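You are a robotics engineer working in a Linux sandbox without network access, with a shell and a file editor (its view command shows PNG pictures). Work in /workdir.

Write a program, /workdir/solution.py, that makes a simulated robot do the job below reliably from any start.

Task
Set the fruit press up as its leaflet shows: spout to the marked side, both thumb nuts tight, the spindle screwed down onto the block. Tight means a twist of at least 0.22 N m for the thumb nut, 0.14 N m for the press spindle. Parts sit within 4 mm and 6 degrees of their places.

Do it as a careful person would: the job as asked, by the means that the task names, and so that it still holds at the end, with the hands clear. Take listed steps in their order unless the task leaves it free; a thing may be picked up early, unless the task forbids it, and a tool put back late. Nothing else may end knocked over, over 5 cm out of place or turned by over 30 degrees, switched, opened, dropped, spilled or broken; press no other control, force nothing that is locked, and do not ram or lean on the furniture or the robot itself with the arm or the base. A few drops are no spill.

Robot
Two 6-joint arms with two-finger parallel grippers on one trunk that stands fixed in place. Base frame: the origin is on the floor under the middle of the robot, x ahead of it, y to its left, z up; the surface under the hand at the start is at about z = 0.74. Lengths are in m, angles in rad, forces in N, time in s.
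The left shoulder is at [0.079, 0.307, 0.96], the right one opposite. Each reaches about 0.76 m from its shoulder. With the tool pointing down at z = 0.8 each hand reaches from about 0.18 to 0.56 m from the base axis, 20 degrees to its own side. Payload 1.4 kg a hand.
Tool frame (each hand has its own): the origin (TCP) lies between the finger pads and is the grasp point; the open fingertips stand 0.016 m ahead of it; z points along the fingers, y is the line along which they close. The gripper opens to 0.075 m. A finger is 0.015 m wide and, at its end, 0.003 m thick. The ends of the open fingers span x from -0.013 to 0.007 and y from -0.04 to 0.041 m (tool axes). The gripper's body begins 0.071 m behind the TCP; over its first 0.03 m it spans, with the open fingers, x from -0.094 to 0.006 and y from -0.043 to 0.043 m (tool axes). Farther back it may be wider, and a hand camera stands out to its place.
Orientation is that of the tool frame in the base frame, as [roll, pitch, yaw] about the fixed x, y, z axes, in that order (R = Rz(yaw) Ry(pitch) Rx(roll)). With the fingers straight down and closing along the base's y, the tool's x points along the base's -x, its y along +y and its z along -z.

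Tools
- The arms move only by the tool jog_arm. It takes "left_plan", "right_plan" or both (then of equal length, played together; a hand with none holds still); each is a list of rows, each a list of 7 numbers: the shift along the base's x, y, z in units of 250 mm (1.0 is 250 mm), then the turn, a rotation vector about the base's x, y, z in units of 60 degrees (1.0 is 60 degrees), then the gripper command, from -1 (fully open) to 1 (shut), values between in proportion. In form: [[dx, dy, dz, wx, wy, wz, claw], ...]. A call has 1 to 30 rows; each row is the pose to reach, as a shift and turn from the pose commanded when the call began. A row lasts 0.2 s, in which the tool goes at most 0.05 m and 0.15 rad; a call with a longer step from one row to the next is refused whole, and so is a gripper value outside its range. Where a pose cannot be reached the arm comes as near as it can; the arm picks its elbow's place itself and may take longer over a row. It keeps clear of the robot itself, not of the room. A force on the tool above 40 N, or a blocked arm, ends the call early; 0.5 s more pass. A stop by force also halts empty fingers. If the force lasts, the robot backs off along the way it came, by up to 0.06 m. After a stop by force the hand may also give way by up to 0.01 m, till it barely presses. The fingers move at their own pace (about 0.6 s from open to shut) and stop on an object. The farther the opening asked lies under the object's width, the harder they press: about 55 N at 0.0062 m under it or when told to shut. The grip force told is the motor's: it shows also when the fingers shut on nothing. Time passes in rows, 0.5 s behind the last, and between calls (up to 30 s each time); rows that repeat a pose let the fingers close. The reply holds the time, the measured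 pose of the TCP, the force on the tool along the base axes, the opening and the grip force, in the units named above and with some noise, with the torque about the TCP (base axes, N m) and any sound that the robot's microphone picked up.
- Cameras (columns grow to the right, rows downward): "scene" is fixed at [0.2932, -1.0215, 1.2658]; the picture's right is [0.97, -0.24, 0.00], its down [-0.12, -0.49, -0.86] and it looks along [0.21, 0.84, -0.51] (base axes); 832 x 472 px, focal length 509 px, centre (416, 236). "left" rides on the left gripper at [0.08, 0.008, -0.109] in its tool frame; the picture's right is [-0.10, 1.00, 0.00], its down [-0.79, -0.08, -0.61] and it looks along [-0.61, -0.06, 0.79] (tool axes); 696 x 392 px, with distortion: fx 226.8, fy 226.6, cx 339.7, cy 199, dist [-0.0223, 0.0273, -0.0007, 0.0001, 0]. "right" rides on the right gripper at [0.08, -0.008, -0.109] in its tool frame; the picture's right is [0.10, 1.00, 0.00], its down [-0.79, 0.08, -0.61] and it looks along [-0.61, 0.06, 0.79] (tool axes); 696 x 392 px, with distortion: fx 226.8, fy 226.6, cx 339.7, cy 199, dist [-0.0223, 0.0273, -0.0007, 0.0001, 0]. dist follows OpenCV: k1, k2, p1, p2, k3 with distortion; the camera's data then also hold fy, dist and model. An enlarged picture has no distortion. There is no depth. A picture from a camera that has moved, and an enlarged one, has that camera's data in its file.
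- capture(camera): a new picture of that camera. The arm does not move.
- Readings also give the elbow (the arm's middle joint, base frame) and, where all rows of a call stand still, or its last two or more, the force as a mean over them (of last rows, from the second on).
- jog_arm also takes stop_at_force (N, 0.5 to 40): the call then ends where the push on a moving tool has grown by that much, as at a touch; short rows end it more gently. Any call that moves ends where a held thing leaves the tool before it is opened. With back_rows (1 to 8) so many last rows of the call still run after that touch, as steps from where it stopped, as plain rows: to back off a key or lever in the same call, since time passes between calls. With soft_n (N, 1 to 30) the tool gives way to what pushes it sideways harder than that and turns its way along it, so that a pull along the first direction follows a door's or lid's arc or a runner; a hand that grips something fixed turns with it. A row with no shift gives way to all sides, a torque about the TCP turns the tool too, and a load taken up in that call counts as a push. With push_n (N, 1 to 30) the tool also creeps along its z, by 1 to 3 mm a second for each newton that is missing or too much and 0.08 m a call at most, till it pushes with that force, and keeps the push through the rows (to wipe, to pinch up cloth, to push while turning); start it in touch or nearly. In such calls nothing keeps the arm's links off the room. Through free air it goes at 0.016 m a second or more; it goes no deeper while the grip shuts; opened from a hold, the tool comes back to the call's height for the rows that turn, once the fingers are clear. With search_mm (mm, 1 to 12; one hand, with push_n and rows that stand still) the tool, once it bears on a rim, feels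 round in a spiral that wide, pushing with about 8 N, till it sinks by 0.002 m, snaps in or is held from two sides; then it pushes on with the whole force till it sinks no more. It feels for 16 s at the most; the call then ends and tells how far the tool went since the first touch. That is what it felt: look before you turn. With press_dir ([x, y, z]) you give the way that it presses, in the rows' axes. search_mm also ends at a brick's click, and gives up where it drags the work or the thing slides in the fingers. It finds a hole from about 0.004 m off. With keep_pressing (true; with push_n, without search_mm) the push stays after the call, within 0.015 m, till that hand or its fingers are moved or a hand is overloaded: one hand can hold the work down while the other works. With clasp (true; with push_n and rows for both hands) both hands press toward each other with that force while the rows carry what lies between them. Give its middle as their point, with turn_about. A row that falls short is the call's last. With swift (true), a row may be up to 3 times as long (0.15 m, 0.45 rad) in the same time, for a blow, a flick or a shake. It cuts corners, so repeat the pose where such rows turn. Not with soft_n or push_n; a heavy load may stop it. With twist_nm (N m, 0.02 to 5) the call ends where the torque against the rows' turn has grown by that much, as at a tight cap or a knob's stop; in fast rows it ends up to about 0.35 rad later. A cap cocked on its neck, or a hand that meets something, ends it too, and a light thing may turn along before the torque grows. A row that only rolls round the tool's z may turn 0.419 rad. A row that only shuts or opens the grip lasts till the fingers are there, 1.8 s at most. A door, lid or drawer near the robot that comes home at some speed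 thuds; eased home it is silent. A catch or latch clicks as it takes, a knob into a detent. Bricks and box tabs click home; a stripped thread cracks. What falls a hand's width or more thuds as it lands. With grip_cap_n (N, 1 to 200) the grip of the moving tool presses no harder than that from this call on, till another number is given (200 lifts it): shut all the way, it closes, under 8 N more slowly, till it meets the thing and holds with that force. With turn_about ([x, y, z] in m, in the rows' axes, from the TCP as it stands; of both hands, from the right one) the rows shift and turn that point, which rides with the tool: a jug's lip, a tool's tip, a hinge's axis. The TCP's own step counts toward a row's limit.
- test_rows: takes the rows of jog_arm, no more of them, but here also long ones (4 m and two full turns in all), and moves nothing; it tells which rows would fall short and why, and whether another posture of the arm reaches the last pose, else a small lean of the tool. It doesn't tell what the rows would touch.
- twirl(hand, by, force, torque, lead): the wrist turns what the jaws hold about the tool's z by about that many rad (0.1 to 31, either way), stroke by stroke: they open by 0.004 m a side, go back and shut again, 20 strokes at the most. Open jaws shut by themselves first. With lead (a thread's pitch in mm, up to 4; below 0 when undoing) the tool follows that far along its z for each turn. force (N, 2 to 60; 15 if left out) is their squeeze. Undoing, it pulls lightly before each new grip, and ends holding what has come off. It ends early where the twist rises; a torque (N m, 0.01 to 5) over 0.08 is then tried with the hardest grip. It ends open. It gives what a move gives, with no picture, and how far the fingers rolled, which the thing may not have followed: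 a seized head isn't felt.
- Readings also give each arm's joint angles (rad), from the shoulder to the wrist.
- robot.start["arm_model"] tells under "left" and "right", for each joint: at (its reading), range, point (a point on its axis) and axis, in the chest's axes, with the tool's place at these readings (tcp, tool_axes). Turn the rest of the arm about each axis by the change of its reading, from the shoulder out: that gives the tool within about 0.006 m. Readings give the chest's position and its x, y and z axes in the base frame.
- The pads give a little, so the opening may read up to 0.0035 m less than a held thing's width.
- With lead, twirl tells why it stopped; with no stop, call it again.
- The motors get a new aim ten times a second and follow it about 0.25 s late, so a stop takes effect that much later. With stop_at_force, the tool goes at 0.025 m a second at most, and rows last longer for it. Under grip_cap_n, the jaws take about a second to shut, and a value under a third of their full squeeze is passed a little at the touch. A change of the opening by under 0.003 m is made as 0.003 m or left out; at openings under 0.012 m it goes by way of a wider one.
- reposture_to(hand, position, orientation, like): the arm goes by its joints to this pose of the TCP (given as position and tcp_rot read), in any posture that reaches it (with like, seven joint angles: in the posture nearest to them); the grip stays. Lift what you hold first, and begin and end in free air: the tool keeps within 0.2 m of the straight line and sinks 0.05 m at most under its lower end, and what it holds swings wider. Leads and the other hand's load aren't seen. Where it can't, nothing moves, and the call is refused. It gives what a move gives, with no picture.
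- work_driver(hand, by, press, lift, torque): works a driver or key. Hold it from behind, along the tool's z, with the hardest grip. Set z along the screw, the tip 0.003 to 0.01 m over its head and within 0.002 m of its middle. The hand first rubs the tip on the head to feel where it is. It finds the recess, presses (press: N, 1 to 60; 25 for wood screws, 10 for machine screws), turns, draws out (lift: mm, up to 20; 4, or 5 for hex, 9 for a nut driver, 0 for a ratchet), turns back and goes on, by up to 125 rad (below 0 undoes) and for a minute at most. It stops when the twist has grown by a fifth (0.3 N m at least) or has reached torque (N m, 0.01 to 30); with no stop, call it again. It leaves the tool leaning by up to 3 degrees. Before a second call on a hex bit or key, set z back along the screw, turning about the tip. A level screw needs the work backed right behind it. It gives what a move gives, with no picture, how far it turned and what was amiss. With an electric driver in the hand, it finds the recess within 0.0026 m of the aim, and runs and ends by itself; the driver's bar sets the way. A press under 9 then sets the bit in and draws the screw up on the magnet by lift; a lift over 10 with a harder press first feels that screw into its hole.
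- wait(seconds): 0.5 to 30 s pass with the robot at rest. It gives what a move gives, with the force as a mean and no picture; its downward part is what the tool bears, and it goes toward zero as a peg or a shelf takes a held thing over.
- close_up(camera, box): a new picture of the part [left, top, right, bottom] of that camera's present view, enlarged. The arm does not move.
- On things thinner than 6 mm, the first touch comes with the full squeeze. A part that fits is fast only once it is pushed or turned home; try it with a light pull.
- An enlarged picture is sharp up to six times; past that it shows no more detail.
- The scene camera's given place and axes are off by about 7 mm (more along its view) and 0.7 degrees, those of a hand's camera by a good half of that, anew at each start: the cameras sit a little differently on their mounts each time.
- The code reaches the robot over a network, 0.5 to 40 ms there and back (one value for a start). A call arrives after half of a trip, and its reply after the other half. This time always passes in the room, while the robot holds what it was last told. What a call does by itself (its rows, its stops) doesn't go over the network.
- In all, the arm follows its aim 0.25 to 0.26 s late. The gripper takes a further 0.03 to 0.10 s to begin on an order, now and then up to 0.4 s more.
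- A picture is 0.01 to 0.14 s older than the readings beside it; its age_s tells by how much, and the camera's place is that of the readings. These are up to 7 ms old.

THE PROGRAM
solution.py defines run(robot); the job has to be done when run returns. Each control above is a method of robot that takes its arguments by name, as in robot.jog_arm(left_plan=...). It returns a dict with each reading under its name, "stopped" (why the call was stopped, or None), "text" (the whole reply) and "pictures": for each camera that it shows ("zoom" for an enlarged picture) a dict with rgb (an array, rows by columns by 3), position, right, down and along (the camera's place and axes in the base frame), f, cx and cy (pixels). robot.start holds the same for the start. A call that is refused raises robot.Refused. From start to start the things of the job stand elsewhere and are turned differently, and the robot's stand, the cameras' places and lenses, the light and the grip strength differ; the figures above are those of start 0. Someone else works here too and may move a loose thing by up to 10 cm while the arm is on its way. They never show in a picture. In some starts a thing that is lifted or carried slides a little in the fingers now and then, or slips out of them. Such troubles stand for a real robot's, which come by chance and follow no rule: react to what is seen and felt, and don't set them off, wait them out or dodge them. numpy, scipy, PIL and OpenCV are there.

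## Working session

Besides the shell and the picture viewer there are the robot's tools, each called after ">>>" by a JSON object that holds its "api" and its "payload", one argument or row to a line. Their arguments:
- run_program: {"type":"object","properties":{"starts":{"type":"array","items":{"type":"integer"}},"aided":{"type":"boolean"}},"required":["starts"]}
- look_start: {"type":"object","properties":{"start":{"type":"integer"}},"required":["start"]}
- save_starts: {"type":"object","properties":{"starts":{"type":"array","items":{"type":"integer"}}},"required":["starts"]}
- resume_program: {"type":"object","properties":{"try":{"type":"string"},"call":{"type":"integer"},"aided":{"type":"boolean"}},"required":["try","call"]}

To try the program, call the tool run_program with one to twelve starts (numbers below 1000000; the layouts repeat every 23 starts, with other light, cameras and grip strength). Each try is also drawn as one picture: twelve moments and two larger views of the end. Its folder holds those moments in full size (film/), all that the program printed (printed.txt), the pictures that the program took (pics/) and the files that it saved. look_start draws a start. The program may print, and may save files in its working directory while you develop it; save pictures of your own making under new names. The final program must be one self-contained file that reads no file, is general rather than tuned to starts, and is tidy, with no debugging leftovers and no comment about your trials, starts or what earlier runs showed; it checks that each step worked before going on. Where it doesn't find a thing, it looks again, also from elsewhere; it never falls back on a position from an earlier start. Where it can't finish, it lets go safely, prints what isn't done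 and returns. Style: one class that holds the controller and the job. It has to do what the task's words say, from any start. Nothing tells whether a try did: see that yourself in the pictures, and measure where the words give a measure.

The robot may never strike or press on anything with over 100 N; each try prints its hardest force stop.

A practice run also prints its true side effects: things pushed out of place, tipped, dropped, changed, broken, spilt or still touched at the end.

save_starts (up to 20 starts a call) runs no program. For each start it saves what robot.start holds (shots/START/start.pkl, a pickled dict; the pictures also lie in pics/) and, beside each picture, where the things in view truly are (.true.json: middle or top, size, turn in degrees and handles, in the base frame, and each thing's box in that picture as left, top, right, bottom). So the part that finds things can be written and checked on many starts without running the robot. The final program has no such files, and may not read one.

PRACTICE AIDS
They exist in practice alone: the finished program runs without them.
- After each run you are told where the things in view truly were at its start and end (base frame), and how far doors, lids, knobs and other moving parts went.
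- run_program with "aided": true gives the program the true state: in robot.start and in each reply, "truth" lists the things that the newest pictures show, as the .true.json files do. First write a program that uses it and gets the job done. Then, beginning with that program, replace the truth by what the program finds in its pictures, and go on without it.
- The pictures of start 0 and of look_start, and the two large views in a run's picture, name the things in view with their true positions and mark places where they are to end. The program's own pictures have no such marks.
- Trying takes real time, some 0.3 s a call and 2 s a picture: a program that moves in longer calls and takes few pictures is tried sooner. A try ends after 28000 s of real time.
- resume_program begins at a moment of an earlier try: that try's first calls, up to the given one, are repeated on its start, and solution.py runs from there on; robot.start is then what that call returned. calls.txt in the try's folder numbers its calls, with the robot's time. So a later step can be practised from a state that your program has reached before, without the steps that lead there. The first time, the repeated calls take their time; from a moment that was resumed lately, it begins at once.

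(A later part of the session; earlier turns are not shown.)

```bash
cd /workdir; cat dev/hook.py dev/devp.py dev/e17.py dev/e19.py dev/mksnap.py; cat dev/lib.py
```

```text
import pickle, time, traceback
np.set_printoptions(precision=4, suppress=True, linewidth=200)
NAMES={'slatted press basket':'basket','juice pan':'pan','pressing plate':'plate','packing block':'block','cross beam':'beam','thumb nut':'nut','spindle rest':'rest','press spindle':'spindle','press frame':'frame'}
def truepose(t):
    c=np.array(t['centre'],float); Y=turn('z',np.radians(t['yaw']))
    if t['name']=='press spindle': return shift(*c)@Y@turn('x',np.radians(t['tilt']))@shift(z=-.048)
    c[2]-=t['size'][2]/2
    if t['tilt']==0: c[2]=t['foot_top_z'][0]
    return shift(*c)@Y@shift(y=.016*(t['name']=='juice pan'))
class Spy:
    def __init__(s,robot):
        s.robot=robot; s.start=robot.start; s.Refused=robot.Refused; s.log=[]; s.tag=None; s.truth=robot.start.get('truth',[]); s.n=0; s.extra=None; s.t=0
    def __getattr__(s,name):
        def f(**k):
            t=time.time(); r=getattr(s.robot,name)(**k); s.n+=1
            e={a:b for a,b in r.items() if a!='pictures'}; e['pictures']={c:{a:b for a,b in p.items() if a!='rgb'} for c,p in r.get('pictures',{}).items()}
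            s.log.append(dict(n=s.n,name=name,tag=s.tag,args=k,r=e,real=time.time()-t,extra=s.extra() if s.extra and name=='close_up' else None))
            if r.get('truth'): s.truth=r['truth']
            if 'time_s' in r: s.t=r['time_s']
            if r.get('stopped'): print(f'  [{s.n}] stopped:',r['stopped'])
            for line in r.get('text','').split('\n'):
                if name not in('close_up','capture') and not line.startswith(('left_','right_','time_s','chest','truth','left joints','right joints','stops so far','stopped in')) and line.strip(): print(f'  [{s.n}] text:',line[:300])
            return r
        return f
    def save(s): pickle.dump(s.log,open('log.pkl','wb'))
def true_places(truth):
    out={}; k=0
    for t in truth:
        n=NAMES.get(t['name'])
        if n=='nut': k+=1; n=f'nut {k}'
        if n: out[n]=truepose(t)
    return out
def mm(g): return np.round(np.r_[g[:3]*1000,np.degrees(g[3:])],1).tolist()
_print=print; _out=[]
def print(*a,**k):
    _out.append(' '.join(str(x) for x in a))
def flush(tail=0):
    open('dev.txt','w').write('\n'.join(_out)+'\n')
    for l in (_out[-tail:] if tail else []): _print(l[:200])
class Dev(Press):
    def __init__(s,robot):
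        s.spy=Spy(robot); d=pickle.loads(SNAP) if SNAP else {}
        if d: s.spy.start={**d.get("reading",{}),**robot.start}; s.spy.start['pictures']=d['lenses']; s.spy.n=d.pop('n')
        Press.__init__(s,s.spy); s.t0=time.time(); s.__dict__.update(d)
        s.spy.extra=lambda: dict(places=dict(s.places),errors=dict(s.errors),mounts=dict(s.mounts),reading={k:v for k,v in s.reading.items() if k not in('pictures','text','arm_model')},held=dict(s.held))
    def true(s,name,near):
        c=[truepose(t) for t in s.spy.truth if NAMES.get(t['name'])==name.split()[0]]
        return min(c,key=lambda P:norm(P[:3,3]-near[:3,3])) if c else None
    def vs(s,name,pose):
        T=s.true(name,pose); F=s.true('frame',EYE)
        if F is not None: s.F=F
        if T is None or not hasattr(s,'F'): return ''
        return 'vs true '+str(mm(gap(T,s.F@inv(s.places['frame'])@pose)))
    def note(s,what,*a):
        head=f'[{s.spy.n} {s.spy.t:.0f}s] {what}'
        if what in('look','bearing','gauge','hold'):
            h,n,g,p,sc=a; s.spy.log[-1].update(tag=what,fit=(n,g,p,sc)); print(head,h,n,round(sc,2),mm(gap(g,p)),s.vs(n,p) if what in('gauge','look') else '')
        elif what=='scan':
            h,n,pt,p,sc,sh=a; s.spy.log[-1].update(tag=what,fit=(n,p,p,sc)); print(head,h,n,round(sc,2),round(sh,2),p[:3,3],s.vs(n,p) if 'frame' in s.places and sc>.5 else '')
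        elif what=='plan':
            n,b=a; T=b[2]; print(head,n,b[1],'cost',round(b[0],2),'final' if b[4] else f'stage {b[3][:2,3]}','tilt',round(np.degrees(np.arccos(np.clip(-T[2,2],-1,1)))),'heading',round(np.degrees(np.arctan2(T[1,1],T[0,1]))-90),'at',apply(inv(s.places[n])@T,PINCH)[0] if n in s.places else '')
        elif what=='miss': h=[h for h in SIDE if s.held[h]][0]; print(head,a[0],mm(a[1]),'F',s.reading[h+'_contact_force'],s.vs(a[0],s.tool(h)@s.held[h][1]))
        elif what=='seated': print(head,a[0],None if a[1] is None else (mm(gap(a[2],a[1])),s.vs(a[0],a[1]),'z',round(float(a[1][2,3]-.74),4)))
        else: print(head,*[round(float(x),4) if isinstance(x,float) else x for x in a])
    def seeded(s):
        s.places=true_places(s.spy.truth); F=s.F=s.places['frame']
        for y in np.arange(.21,.4,.01):
            Lf=F@shift(.05,y,0)
            if clearance([(SHAPES[n],p) for n,p in s.places.items()],[(SHAPES['leaflet'],Lf)],0)>.015: break
        s.places['leaflet']=Lf
        for h in SIDE:
            s.travel(h,np.array([0,-.5,1.7,1.5,0,0])); print('fingers',s.find_fingers(h)); s.park(h)
        for h in SIDE: s.learn_arm(h)
        print('frame',mm(gap(F,s.places['frame']))); D=s.places['frame']@inv(F)
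        s.places={k:v if k=='frame' else D@v for k,v in s.places.items()}
    KEEP=('places','sights','held','gape','errors','mounts','first_joints','aims','F','random')
    def snap(s,label=''):
        d={k:getattr(s,k) for k in s.KEEP if hasattr(s,k)}; d['lenses']={h:{k:(v if k!='rgb' else np.zeros(v.shape[:2]+(0,))) for k,v in p.items()} for h,p in s.lenses.items()}
        d['n']=s.spy.n; pickle.dump(d,open(f'snap{s.spy.n}.pkl','wb')); print('SNAP',s.spy.n,label); flush()
    def done(s,tail=0):
        print('real',round(time.time()-s.t0),'sim',s.spy.t,'calls',s.spy.n,'in calls',round(sum(l['real'] for l in s.spy.log))); s.spy.save(); flush(tail)
def run(robot):
    p=Dev(robot)
    try:
        p.install('beam'); print('DONE')
    except Exception: print(traceback.format_exc())
    finally:
        for l in _out:
            if any(k in l for k in('miss','caught','plan','Trying','text','stopped','Trace','DONE','took','seated')): _print(l[:150] if l[:5]!='Trace' else l[-400:])
        p.withdraw(); p.done(1)
def run(robot):
    p=Dev(robot); inst=p.install
    def install(n):
        print('INSTALL',n)
        if n=='nut 1': raise RuntimeError('enough')
        inst(n); flush()
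    p.install=install
    try: p.work()
    except Exception: print(traceback.format_exc())
    finally:
        for l in _out:
            if l.startswith(('Trying','Giving','Traceback','The press','While')) or 'caught' in l: _print(l[:150] if l[:5]!='Trace' else l[-300:])
        p.done(1)
from lib import *
run,n=sys.argv[1],int(sys.argv[2]); P,L=restore(run,n)
assert [l for l in L if l['n']==n][0]['name']=='close_up'
l=[l for l in L if l['n']==n][0]
pl=dict(P.places)
if l.get('fit') and l['tag']=='look' and l['fit'][3]>.5: pl[l['fit'][0]]=l['fit'][2]
rd=l['extra']['reading']
d=dict(places=pl,errors=P.errors,mounts=P.mounts,held=P.held,gape=P.gape,bench=pl['frame'],fence=(.5,-1),n=n,reading=rd,
  lenses={h:{k:(v if k!='rgb' else np.zeros(v.shape[:2]+(0,))) for k,v in p.items()} for h,p in P.lenses.items()})
pickle.dump(d,open('/tmp/snap.pkl','wb')); print(list(pl))
import glob,sys,os,pickle,json,time
import numpy as np
np.set_printoptions(precision=4,suppress=True,linewidth=170)
def source(upto='z'):
    return '\n\n'.join(open(f).read().rstrip('\n')+'\n' for f in sorted(glob.glob('/workdir/src/*.py')) if os.path.basename(f)[0]<=upto)
exec(compile(source(),'sol','exec'))
from rlog import load
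from mont import mont
def readpose(r,h): return rigid(Rotation.from_euler('xyz',r[h+'_tcp_rot']).as_matrix(), r[h+'_position'])
CAM0={h:rigid(np.array([[-0.0974*s,-0.787,-0.6092],[0.9953,-0.077*s,-0.0597*s],[0,-0.6122,0.7907]]),(0.0801,0.0079*s,-0.109)) for h,s in SIDE.items()}
for h in CAM0: CAM0[h][:3,:3]=Rotation.from_matrix(CAM0[h][:3,:3]).as_matrix()
def loadpic(l):
    p=dict(l['pic']); p['rgb']=cv2.imread(p['file'])[...,::-1].copy()
    if 'dist' in p:
        K=np.array([[p['f'],0,p['cx']-.5],[0,p['fy'],p['cy']-.5],[0,0,1]]); K2=K.copy(); K2[1,1]=p['f']; p['rgb']=cv2.undistort(p['rgb'],K,np.array(p['dist'],float),None,K2)
    p['tensors']={}; p['features']=features(p['rgb']); p['hand']=l['args']['camera']; p['read']=l['read']; p['centre']=np.array([p['cx'],p['cy']])-.5
    p['pose']=rigid(np.array([p['right'],p['down'],p['along']],float).T,p['position'])
    if p['hand']!='scene': p['pose']=readpose(l['read'],p['hand'])@CAM0[p['hand']]
    return p
def draw(pic,items,bodies=(),k=2,crop=True,r=16):
    im=cv2.resize(np.ascontiguousarray(pic['rgb'][...,::-1]),None,fx=k,fy=k,interpolation=cv2.INTER_CUBIC); allp=[]
    for j,(form,pose) in enumerate(items):
        _,uv,_=outline(pic,form,pose,list(bodies)+[it for i,it in enumerate(items) if i!=j]); uv=(uv+.5)*k-.5; allp.append(uv)
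        for p in uv: cv2.circle(im,(int(p[0]*16),int(p[1]*16)),r,[(255,255,0),(0,255,0),(255,0,255)][j%3],-1,cv2.LINE_AA,4)
    allp=np.vstack(allp)
    if crop and len(allp):
        a=np.maximum(allp.min(0)-25,0).astype(int); b=(allp.max(0)+25).astype(int); im=im[a[1]:b[1],a[0]:b[0]]
    return im
def truepose(t):
    c=np.array(t['centre'],float); Y=turn('z',np.radians(t['yaw']))
    if t['name']=='press spindle': return shift(*c)@Y@turn('x',np.radians(t['tilt']))@shift(z=-.048)
    c[2]=t['foot_top_z'][0]
    return shift(*c)@Y@shift(y=.016*(t['name']=='juice pan'))
def bundle(pics,Ms,make,par,free,rounds=4,L=4,bodies=lambda i:(),sig=1.0):
    for it in range(rounds):
        sh=make(par); A=np.zeros((len(free),)*2); b=np.zeros(len(free)); sc=[]
        shs=[make({**par,k:par[k]+1e-5}) for k in free]
        for i,pic in enumerate(pics):
            Ms[i],_,s=match([pic],sh,Ms[i],spread(.01,.01,.1,.1),bodies(i),widths=(L,3,2)); sc.append(s); M=Ms[i]
            eye=pic['pose'][:3,3]; e=apply(inv(M),eye)[0]
            q,uv,nrm=outline(pic,sh,M,bodies(i)); allq=apply(M,contours(sh,e)[0])
            idx=[np.argmin(norm(allq-x,axis=1)) for x in q]
            Jp=np.array([((project(pic,apply(M,contours(s2,e)[0][idx]))-uv)*nrm).sum(1)/1e-5 for s2 in shs]).T
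            pos,st=crossings(pic,uv,nrm,L+2)
            local=apply(inv(pic['pose']),q)
            g=(np.c_[nrm,-(nrm*local[:,:2]).sum(1)/local[:,2]]*pic['f']/local[:,2:])@pic['pose'][:3,:3].T; J=np.c_[g,np.cross(q-M[:3,3],g)]
            w=st*np.exp(-.5*(pos/sig)**2); w=w/(w.sum(1)+.15)[:,None]; W=w.sum(1); y=(w*pos).sum(1)
            Hi=inv(J.T@(J*W[:,None])+np.eye(6)*1); B=Jp.T@(J*W[:,None])
            A+=Jp.T@(Jp*W[:,None])-B@Hi@B.T; b+=Jp.T@y-B@Hi@J.T@y
        d=np.linalg.solve(A+np.eye(len(free))/.001**2,b)*1.3
        for k,v in zip(free,d): par[k]+=v
    print({k:round(float(v)*1000,2) for k,v in par.items()},np.round(sc,2))
    return par
def spypic(l):
    p=dict(l['pic']); p['rgb']=cv2.imread(p['file'])[...,::-1].copy(); p['tensors']={}; p['features']=features(p['rgb']); p['hand']=h=l['args']['camera']
    p['centre']=np.array([p['cx'],p['cy']])-.5; p['x']=x=l['extra']; p['tag']=l['tag']; p['n']=l['n']; p['truth']=l['r'].get('truth')
    p['q']=solve(h,readpose(x['reading'],h)); e=x['errors'][h]
    p['tool']=true_links(h,p['q'],e)[-1] if len(e)>15 else links(h,p['q']+sagged(h,p['q'],e))[-1]; p['pose']=p['tool']@nudge(EYE,np.r_[0,0,0,e[-3:]])@x['mounts'][h]
    return p
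exec(open('/workdir/dev/hook.py').read().split('_print=print')[0])
import types
def restore(run,n=None):
    L=load(run); st=int(run.split('start')[1])
    l=[l for l in L if l['extra'] and (n is None or l['n']<=n)][-1]; x=l['extra']
    start=dict(x['reading']); start['pictures']={h:dict(json.load(open(f'/workdir/runs/{run}/pics/000_{h}.json')),rgb=np.zeros((392,696,3))) for h in SIDE}
    P=Press(types.SimpleNamespace(start=start)); P.places=dict(x['places']); P.errors=dict(x['errors']); P.mounts=dict(x['mounts']); P.held=dict(x['held'])
    P.gape={h:start[h+'_grip_width'] for h in SIDE}
    return P,L
```

```bash
cd /workdir; cat src/g_sight.py src/f_hands.py
```

```text
    # Seeing.

    def picture(self, hand, point=None, radius=None):
        """A picture of a hand's camera, enlarged around a point if one is given."""
        lens, pose = self.lenses[hand], self.camera(hand)
        size = np.array(lens["rgb"].shape[1::-1])
        middle, half = size / 2, size / 2
        if point is not None:
            local = apply(inv(pose), point)[0]
            depth = max(local[2], 0.02)
            half = half * np.clip(radius * lens["f"] * norm(local) / depth ** 2 / half[1], 1 / 6, 1)
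            middle = np.clip(local[:2] / depth * lens["f"] + [lens["cx"], lens["cy"]], half, size - half)
        edges = np.r_[middle - half, middle + half].round().astype(int).tolist()
        shot = self.robot.close_up(camera=hand, box=edges)["pictures"]["zoom"]
        return dict(rgb=shot["rgb"], features=features(shot["rgb"]), tensors={}, f=shot["f"], pose=pose,
                    centre=np.array([shot["cx"], shot["cy"]]) - 0.5)

    def screens(self, hand, *without):
        """What may hide a thing from this hand's camera."""
        bodies = self.things(*without)
        for side in SIDE:
            arm = self.arm(side)
            bodies += arm[GRIPPER if side == hand else BARE_ARM]
            if self.held[side] and self.held[side][0] not in without:
                bodies += arm[LOAD]
        return bodies

    def view(self, hand, name, pose, unlike=(), beside=(), margin=0.03, with_frame=False):
        """Takes a hand's camera to where it sees a thing well, unlike the given eyes, and clear of beside."""
        form = SHAPES[name]
        point = apply(pose, form["middle"])[0]
        nearest = max(0.2, 2.2 * form["radius"])
        if with_frame:
            point, nearest = (point + 2 * apply(self.places["frame"], (0, 0, 0.09))[0]) / 3, 0.3
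        low, high = (nearest, -PI, 0.4, -0.5, 0.3, -0.4), (nearest + 0.25, PI, 1.35, 0.5, 0.5, 0.4)
        far, bearing, down, roll, up, aside = self.random.uniform(low, high, (5000, 6)).T
        cameras = (shift(*point) @ turn("z", bearing) @ turn("y", PI / 2 + down) @ turn("z", PI / 2 + roll)
                   @ shift(z=-far) @ turn("x", -up) @ turn("y", aside))
        joints = self.joints_for(hand, cameras @ inv(self.mount(hand)))
        costs = norm((joints - self.joints(hand)) * EFFORT, axis=1) + 2 * far + 0.5 * abs(down - 0.85)
        for eye in unlike:
            costs += 1.5 * np.exp(-(1 - abs(unit(cameras[:, :3, 3] - point) @ unit(eye - point))) / 0.2)
        order = np.flatnonzero(slack(joints) > 0.08)
        order = order[np.argsort(costs[order])[:240]]
        others = self.things(name) + self.arm(OTHER[hand]) + list(beside)
        arms = self.arm(hand, joints[order])
        apart = clearance(arms, self.arm(OTHER[hand]) + list(beside), 0) > 0.058
        order = order[apart & (clearance(arms, self.obstacles(hand) + [(form, pose)]) > margin)][:50]
        points = apply(pose, form["points"][::len(form["points"]) // 40])
        for index in order:
            costs[index] += 1.5 * blocked(others, cameras[index, :3, 3], points).mean()
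        return any(self.travel(hand, joints[index]) for index in order[np.argsort(costs[order])[:4]])

    def find_fingers(self, hand):
        """Measures how the camera sits on its mount, from where it sees the open fingertips."""
        picture = self.picture(hand, apply(self.tool(hand), (0, 0, 0.006))[0], 0.036)
        picture["pose"] = mount = self.mounts[hand]
        guesses = shift(*np.outer(mount[:3, 2], np.linspace(-0.009, 0.009, 7)))
        tips, _, score = max((match([picture], FINGERTIPS, guess, spread(0.004, 0.004, 0.002, 0.002), reach=0.012)
                              for guess in guesses), key=lambda fit: fit[2])
        if score > 0.62:
            self.mounts[hand] = shift(*-tips[:3, 3]) @ mount
        return score

    def sight(self, hand, slop):
        """Looks at the frame, and corrects the arms' readings by what is seen. Tells whether it was made out."""
        picture = self.picture(hand, apply(self.bench, (0, 0, 0.08))[0], 0.13 + 0.01 * slop)
        doubt = carried(slop ** 2 * spread(0.005, 0.005, 0.015, 0.015), (self.bench - picture["pose"])[:3, 3])
        bodies = self.screens(hand, "frame")
        seen, covariance, score = seek(picture, SHAPES["frame"], self.bench, doubt, bodies, 0.025 * slop, 16 * slop)
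        self.note("sight", hand, score, mm(gap(self.bench, seen)))
        if score < 0.58 or shown(picture, SHAPES["frame"], seen, bodies) < 0.6:
            return False
        self.add_sight(hand, picture, seen, covariance)
        return True

    def add_sight(self, hand, picture, seen, covariance):
        covariance = covariance + carried(spread(0.0006, 0.0006, 0.0016, 0.0016), (seen - picture["pose"])[:3, 3])
        self.sights.append((hand, self.joints(hand), inv(picture["pose"]) @ seen, inv(np.linalg.cholesky(covariance))))
        self.calibrate()
        face = apply(seen, [(-0.07, -0.08, 0.0135), (0.07, -0.08, 0.0135)])
        facing = unit(face[0] - picture["pose"][:3, 3]) @ seen[:3, 1]
        if in_view(picture, project(picture, face)).all() and facing > 0.35:
            self.letterings.append(lettering(picture, seen))

    def calibrate(self):
        """Fits both arms' errors and the frame's place to all the sights of the frame."""
        frame, count = self.places["frame"], len(ERROR_SPREAD)
        groups = {hand: [np.array(column) for column in zip(*(s[1:] for s in self.sights if s[0] == hand))]
                  for hand in SIDE}

        def unpack(values):
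            errors = dict(zip(SIDE, USUAL_ERRORS + values[3:].reshape(2, count) * ERROR_SPREAD))
            return nudge(frame, np.r_[values[:2], 0, 0, 0, values[2]] * 0.1), errors

        def misses(values):
            place, errors = unpack(values)
            result = [values]
            for hand, first in self.first_joints.items():
                drift = true_links(hand, first, errors[hand])[-1] - links(hand, first)[-1]
                result.append(drift[:3, 3] / 0.006)
                if groups[hand]:
                    joints, seen, weights = groups[hand]
                    mount = nudge(EYE, np.r_[0, 0, 0, errors[hand][18:]]) @ self.mounts[hand]
                    cameras = true_links(hand, joints, errors[hand])[-1] @ mount
                    result.append((weights @ gap(place, cameras @ seen)[..., None]).ravel())
            return np.concatenate(result)

        start = np.r_[0, 0, 0, np.ravel([(self.errors[hand] - USUAL_ERRORS) / ERROR_SPREAD for hand in SIDE])]
        fit = least_squares(misses, start, loss="soft_l1", f_scale=2.5, max_nfev=10)
        self.bench, self.errors = unpack(fit.x)
        self.places["frame"] = self.bench

    def learn_arm(self, hand):
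        """Views the frame from several sides, so that the arm's errors become known."""
        eyes, count = [], 0
        for _ in range(12):
            self.view(hand, "frame", self.bench, eyes, margin=0.04)
            eyes.append(self.camera(hand)[:3, 3])
            count += self.sight(hand, 1 if count else 2)
            if count == 5:
                return self.park(hand)
        raise RuntimeError("the press frame can't be made out")

    def close_look(self, hand, name, pose, slop=0.012):
        form = SHAPES[name]
        return self.picture(hand, apply(pose, form["middle"])[0], form["radius"] + slop)

    def look(self, hand, name, reach=0.015, lean=0.006, wholly=False):
        """Finds a part near its known place. Tells whether it is there and, wholly, whether its turn shows too."""
        guess, bodies = self.places[name], self.screens(hand, name)
        spin = 0.3 if "nut" in name or name == "spindle" and wholly and guess[2, 2] > 0.9 else 0.08
        tipped = name == "spindle" or 0.08 < lean_of(guess) < 0.7
        doubt = spread(0.6 * reach, 0.002 + 0.03 * lean, max(lean, 0.08 * tipped), spin)
        picture = self.close_look(hand, name, guess, reach)
        pose, _, score = make_out(picture, name, guess, doubt, bodies, reach, 8 + int(100 * lean))
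        self.note("look", hand, name, guess, pose, score)
        if not convincing(name, score):
            return False
        if wholly and name == "block" and name in self.lost:
            pose = by_face(picture, pose)
        if pose is None:
            return False
        self.places[name] = pose
        return not (wholly and name == "pan" and by_spout(picture, pose, bodies) is None)

    def bearing(self, hand):
        """The move from a camera's reckoned place to where the frame shows it to be, with its covariance."""
        frame = self.places["frame"]
        picture = self.picture(hand, apply(frame, (0, 0, 0.095))[0], 0.135)
        lever, bodies = frame[:3, 3] - picture["pose"][:3, 3], self.screens(hand, "frame")
        doubt, blind = (carried(spread(0.003, 0.003, 0.006, yaw), lever) for yaw in (0.006, 0.02))
        seen, covariance, score = seek(picture, SHAPES["frame"], frame, doubt, bodies, 0.008, 3, 0.6)
        self.note("bearing", hand, "frame", frame, seen, score)
        return (frame @ inv(seen), covariance) if score > 0.45 else (EYE, blind)

    def gauge(self, name, guess, hands, doubt):
        """Measures a part's pose against the frame, with the cameras of these hands. None if it isn't seen."""
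        information, pull, scores = inv(doubt), np.zeros(6), []
        for hand in hands:
            fix, blur = self.bearing(hand)
            picture = self.close_look(hand, name, inv(fix) @ guess)
            picture["pose"] = fix @ picture["pose"]
            pose, covariance, score = make_out(picture, name, guess, 2 * doubt, self.screens(hand, name), 0.01, 4, 0.6)
            self.note("gauge", hand, name, guess, pose, score)
            if score > 0.45:
                ray = np.r_[pose[:3, 3] - picture["pose"][:3, 3], 0, 0, 0]
                weight = inv(covariance + carried(blur, pose[:3, 3] - self.places["frame"][:3, 3])
                             + np.outer(ray, ray) * 0.012 ** 2 + spread(0.0003, 0.0003, 0.003, 0.003))
                information, pull = information + weight, pull + weight @ gap(guess, pose)
                scores.append(score)
        return nudge(guess, np.linalg.solve(information, pull)) if scores else None

    def note(self, *items):
        pass
MARGIN = 0.02
ROW_UNITS = np.repeat([0.25, PI / 3], 3)
EFFORT = np.array([0.5, 0.4, 0.35, 0.25, 0.2, 0.25])


class Press:
    """The controller of both arms and the job of setting the press up."""

    def __init__(self, robot):
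        self.robot, self.reading = robot, robot.start
        self.random = np.random.default_rng(0)
        self.places, self.lost = {}, {}  # where things are, and where missing ones were last
        self.scores, self.sights, self.letterings = {}, [], []
        self.bench = shift(0.5, 0, TABLE_Z) @ turn("z", -PI / 2)  # the middle of the work area: ahead, then the frame
        self.fence = (0.25, STUD_TOP)  # how far back and how low an arm may go where things aren't known yet
        self.held, self.worker = dict.fromkeys(SIDE), None  # each hand's part with its pose in the tool's axes
        self.pickup = None  # the poses of the tool and of the part when that was taken
        self.gape = dict.fromkeys(SIDE, FULL_GAPE)
        self.errors = dict.fromkeys(SIDE, USUAL_ERRORS)
        self.lenses = {hand: robot.start["pictures"][hand] for hand in SIDE}
        self.mounts = {hand: camera_mount(hand) for hand in SIDE}
        self.first_joints = {hand: self.joints(hand) for hand in SIDE}
        self.aims = {hand: self.read_pose(hand) for hand in SIDE}

    # Where the arms are.

    def read_pose(self, hand):
        spin = Rotation.from_euler("xyz", self.reading[hand + "_tcp_rot"])
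        return rigid(spin.as_matrix(), self.reading[hand + "_position"])

    def joints(self, hand):
        return solve(hand, self.read_pose(hand))

    def tool(self, hand, joints=None):
        return true_links(hand, self.joints(hand) if joints is None else joints, self.errors[hand])[-1]

    def joints_for(self, hand, tools):
        """The joint readings at which the tool truly stands at these poses."""
        errors = self.errors[hand]
        joints = solve(hand, inv(stand(hand, errors)) @ tools)
        return joints - sagged(hand, joints - sagged(hand, joints, errors), errors)

    def mount(self, hand):
        return nudge(EYE, np.r_[0, 0, 0, self.errors[hand][18:]]) @ self.mounts[hand]

    def camera(self, hand):
        return self.tool(hand) @ self.mount(hand)

    def arm(self, hand, joints=None, gape=None, load=None):
        """The shapes and poses of upper arm, forearm, wrist, hand, both fingers, camera and what is held."""
        frames = true_links(hand, self.joints(hand) if joints is None else joints, self.errors[hand])
        gape = self.reading[hand + "_grip_width"] if gape is None else gape
        load = load or self.held[hand]
        bodies = [(form, frames[index]) for index, form in ARM_SHAPES.items()]
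        bodies += jaw_bodies(frames[-1], gape) + [(CAMERA_SHAPE, frames[-1] @ self.mounts[hand])]
        return bodies + ([(SHAPES[load[0]], frames[-1] @ load[1])] if load else [])

    def things(self, *without):
        bodies = [(SHAPES[name], pose) for name, pose in self.places.items() if name not in without]
        return bodies + [(TRUNK, EYE)]

    def obstacles(self, hand, *without):
        """What a moving arm keeps clear of: things, the other arm, and the fence around and over the bench."""
        back, top = self.fence
        walls = [shift(y=back), *turn("z", np.array([-PI, PI]) / 2) @ shift(y=0.75), shift(z=top) @ turn("x", -PI / 2)]
        return self.things(*without) + self.arm(OTHER[hand]) + [(WALL, self.bench @ wall) for wall in walls]

    # Moving.

    def lose(self, hand):
        if self.held[hand]:
            name, pose = self.held[hand]
            self.lost[name], self.held[hand] = self.tool(hand) @ pose, None

    def play(self, hand, path, gapes=None, **options):
        """Sends an arm through joint angles, one row each. Tells whether a rising twist ended the move."""
        poses = links(hand, path)[-1]
        gapes = np.broadcast_to(self.gape[hand] if gapes is None else gapes, len(poses))
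        for first in range(0, len(poses), 29):
            part = slice(first, first + 29)
            before = self.read_pose(hand)
            rows = np.c_[gap(before, poses[part]) / ROW_UNITS, 1 - 2 * gapes[part] / FULL_GAPE]
            if norm(rows[0, :3]) > 0.19 or norm(rows[0, 3:6]) > 0.135:
                rows = np.vstack([np.r_[rows[0, :6] / 2, rows[0, 6]], rows])
            self.gape[hand] = gapes[part][-1]
            try:
                self.reading = self.robot.jog_arm(**{hand + "_plan": rows.tolist()}, **options)
            except self.robot.Refused as refusal:
                raise InterruptedError(str(refusal)) from refusal
            reached = self.read_pose(hand) if "out of reach" in self.reading["text"] else poses[part][-1]
            self.aims[hand] = nudge(self.aims[hand], gap(before, reached))
            if self.reading["stopped"]:
                self.aims[hand] = self.read_pose(hand)
                if "torque grew" in self.reading["stopped"]:
                    return True
                if "left the tool" in self.reading["stopped"]:
                    self.lose(hand)
                raise InterruptedError(self.reading["stopped"])
            for side, load in self.held.items():
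                if load and self.reading[side + "_grip_width"] < PARTS[load[0]]["widths"].min() / 4:
                    self.lose(side)
                    raise InterruptedError(f"the {load[0]} is not in the fingers")
            if hand == self.worker and "the other arm" in self.reading["text"]:
                self.park(OTHER[hand])
        return False

    def paced(self, hand, corners, pace, obstacles=None):
        """Rows along a path of joint angles, easing in and out, and slower where obstacles are near."""
        fine = np.vstack([np.linspace(a, b, 30) for a, b in zip(corners, corners[1:])])
        tools = links(hand, fine)[-1]
        steps = gap(tools[:-1], tools[1:])
        rows = np.max([norm(steps[:, :3], axis=1) / 0.04, norm(steps[:, 3:], axis=1) / 0.125,
                       abs(np.diff(fine, axis=0)).max(1) / 0.2], 0)
        if obstacles:
            rows /= np.clip(clearance(self.arm(hand, fine[1:]), obstacles) / 0.04, 0.3, 1)
        rows = np.r_[0, np.cumsum(rows + 1e-9)] / pace
        count = np.arange(1, int(rows[-1]) + 4)
        marks = np.cumsum(np.minimum(np.minimum(count, count[::-1]), 2.5))
        return np.stack([np.interp(marks / marks[-1] * rows[-1], rows, column) for column in fine.T], -1)

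    def glide(self, hand, goal, pace=0.4, **options):
        """Moves the tool in a straight line."""
        corners = self.joints_for(hand, blend(self.tool(hand), goal, 8))
        return self.play(hand, self.paced(hand, corners, pace), **options)

    def settle(self, hand, goal, tolerance=0.0006):
        """Takes up what friction has left between the tool and its goal, asking for less as the tries go on."""
        lead = np.zeros(3)
        for limit in np.maximum(tolerance, [0, 0, 0, 0.0008, 0.0011, 0.0014, 0.0018, 0.0022]):
            miss = gap(self.tool(hand), goal)
            if norm(miss[:3]) < limit and norm(miss[3:]) < 15 * limit:
                return
            lead += miss[:3]
            self.note("lead", hand, bool(self.held[hand]), norm(lead))
            if norm(lead) > (0.08 if self.held[hand] else 0.03):
                raise InterruptedError(f"something holds the {hand} hand up")
            if norm(miss[:3]) > 0.004 or norm(miss[3:]) > 0.04:
                self.glide(hand, goal, 0.2)
            else:
                self.play(hand, self.joints_for(hand, goal)[None])

    def relax(self, hand):
        """Takes back the lead that the command has gained on the tool, under a load or against a stop."""
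        now = self.read_pose(hand)
        lead = gap(self.aims[hand], now)
        size = max(norm(lead[:3]) / 0.02, norm(lead[3:]) / 0.1)
        if size > 0.15:
            self.play(hand, solve(hand, nudge(now, np.linspace(0.25, 1, 4)[:, None] * lead / max(size, 1))))

    def jaws(self, hand, gape, **options):
        self.play(hand, np.tile(self.joints(hand), (2, 1)), gape, **options)
        return self.reading[hand + "_grip_width"]

    def waypoints(self, hand, ends):
        """Poses to pass through on a way: above and short of its ends, and scattered about."""
        axis = shift(*shoulder(hand)[:2, 3])
        tools = []
        for end in inv(axis) @ self.tool(hand, ends):
            tools.append(rigid(np.eye(3), EXITS[:, 1:].reshape(-1, 3) @ self.bench[:3, :3].T) @ end)
            bearing, out = np.arctan2(end[1, 3], end[0, 3]), np.hypot(end[0, 3], end[1, 3])
            level = turn("z", -bearing) @ end
            back, up = (grid.ravel() for grid in np.meshgrid([0, 0.04, 0.09, 0.15], [0.02, 0.05, 0.09, 0.14, 0.2]))
            tools.append(turn("z", bearing) @ shift(x=-back, z=up) @ level)
            swing, reach, height, twist = self.random.uniform((-1, 0.2, 0.82, -1.4), (1, 0.55, 1.08, 1.4), (200, 4)).T
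            twisted = rigid((turn("z", twist) @ level)[:, :3, :3], np.tile(level[:3, 3], (200, 1)))
            tools.append(turn("z", bearing + swing) @ shift(x=reach - out, z=height - end[2, 3]) @ twisted)
        joints = self.joints_for(hand, axis @ np.vstack(tools))
        return joints[slack(joints) > 0.08]

    def route(self, hand, goal, margin, widening):
        """Joint angles to pass through to a goal, or None. The room kept widens from that at its ends to the margin."""
        obstacles = self.obstacles(hand)
        gape = max(self.gape[hand], self.reading[hand + "_grip_width"])
        ends = np.array([self.joints(hand), goal])
        rooms = clearance(self.arm(hand, ends, gape), obstacles)
        tips = self.tool(hand, ends)[:, :3, 3]

        def fits(joints):
            bodies = self.arm(hand, joints, gape)
            away = norm(bodies[GRIPPER][0][1][:, None, :3, 3] - tips, axis=2)
            need = np.minimum(np.minimum(0.8 * rooms, rooms) - 0.002 + widening * away, margin).min(1)
            upright = not self.held[hand] or self.held[hand][0] == "spindle" or bodies[-1][1][:, 2, 2] > upright_limit
            return (clearance(bodies, obstacles) >= need) & upright

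        def passable(a, b):
            return fits(np.linspace(a, b, int(norm((b - a) * EFFORT) / 0.011) + 3)).all()

        upright_limit = self.arm(hand, ends)[-1][1][:, 2, 2].min() - 0.07
        if passable(*ends):
            return ends
        nodes = self.waypoints(hand, ends)
        nodes = np.vstack([ends, nodes[fits(nodes)]])
        lengths = norm((nodes[:, None] - nodes) * EFFORT, axis=2) + 0.002
        near = lengths <= np.sort(lengths, axis=1)[:, [min(14, len(nodes) - 1)]]
        path = lazy_path(lengths * (near | near.T), lambda a, b: passable(nodes[a], nodes[b]))
        if path is None:
            return None
        corners = [0]
        while corners[-1] != 1:
            later = path[path.index(corners[-1]) + 1:]
            corners.append(next((b for b in later[:0:-1] if passable(nodes[corners[-1]], nodes[b])), later[0]))
        return nodes[corners]

    def travel(self, hand, goal, margin=MARGIN):
        """Takes an arm to joint angles. Tells whether it got there."""
        routes = (self.route(hand, goal, margin, widening) for widening in (0.15, 0.05, 0.02, 0.005))
        corners = next((route for route in routes if route is not None), None)
        if corners is None:
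            return False
        legs = zip(corners, corners[1:]) if self.held[hand] else [corners]
        for leg in legs:
            rows = self.paced(hand, leg, 0.75 if self.held[hand] else 1.0, self.things())
            self.play(hand, np.vstack([rows, leg[-1]]))
            if self.held[hand]:
                self.settle(hand, self.tool(hand, leg[-1]), 0.003)
        return True

    def park(self, hand):
        goal = np.array([0.15 * SIDE[hand], -0.55, 2.05, 1.35, 0, 0])
        return abs(self.joints(hand) - goal).max() < 0.1 or self.travel(hand, goal)
```

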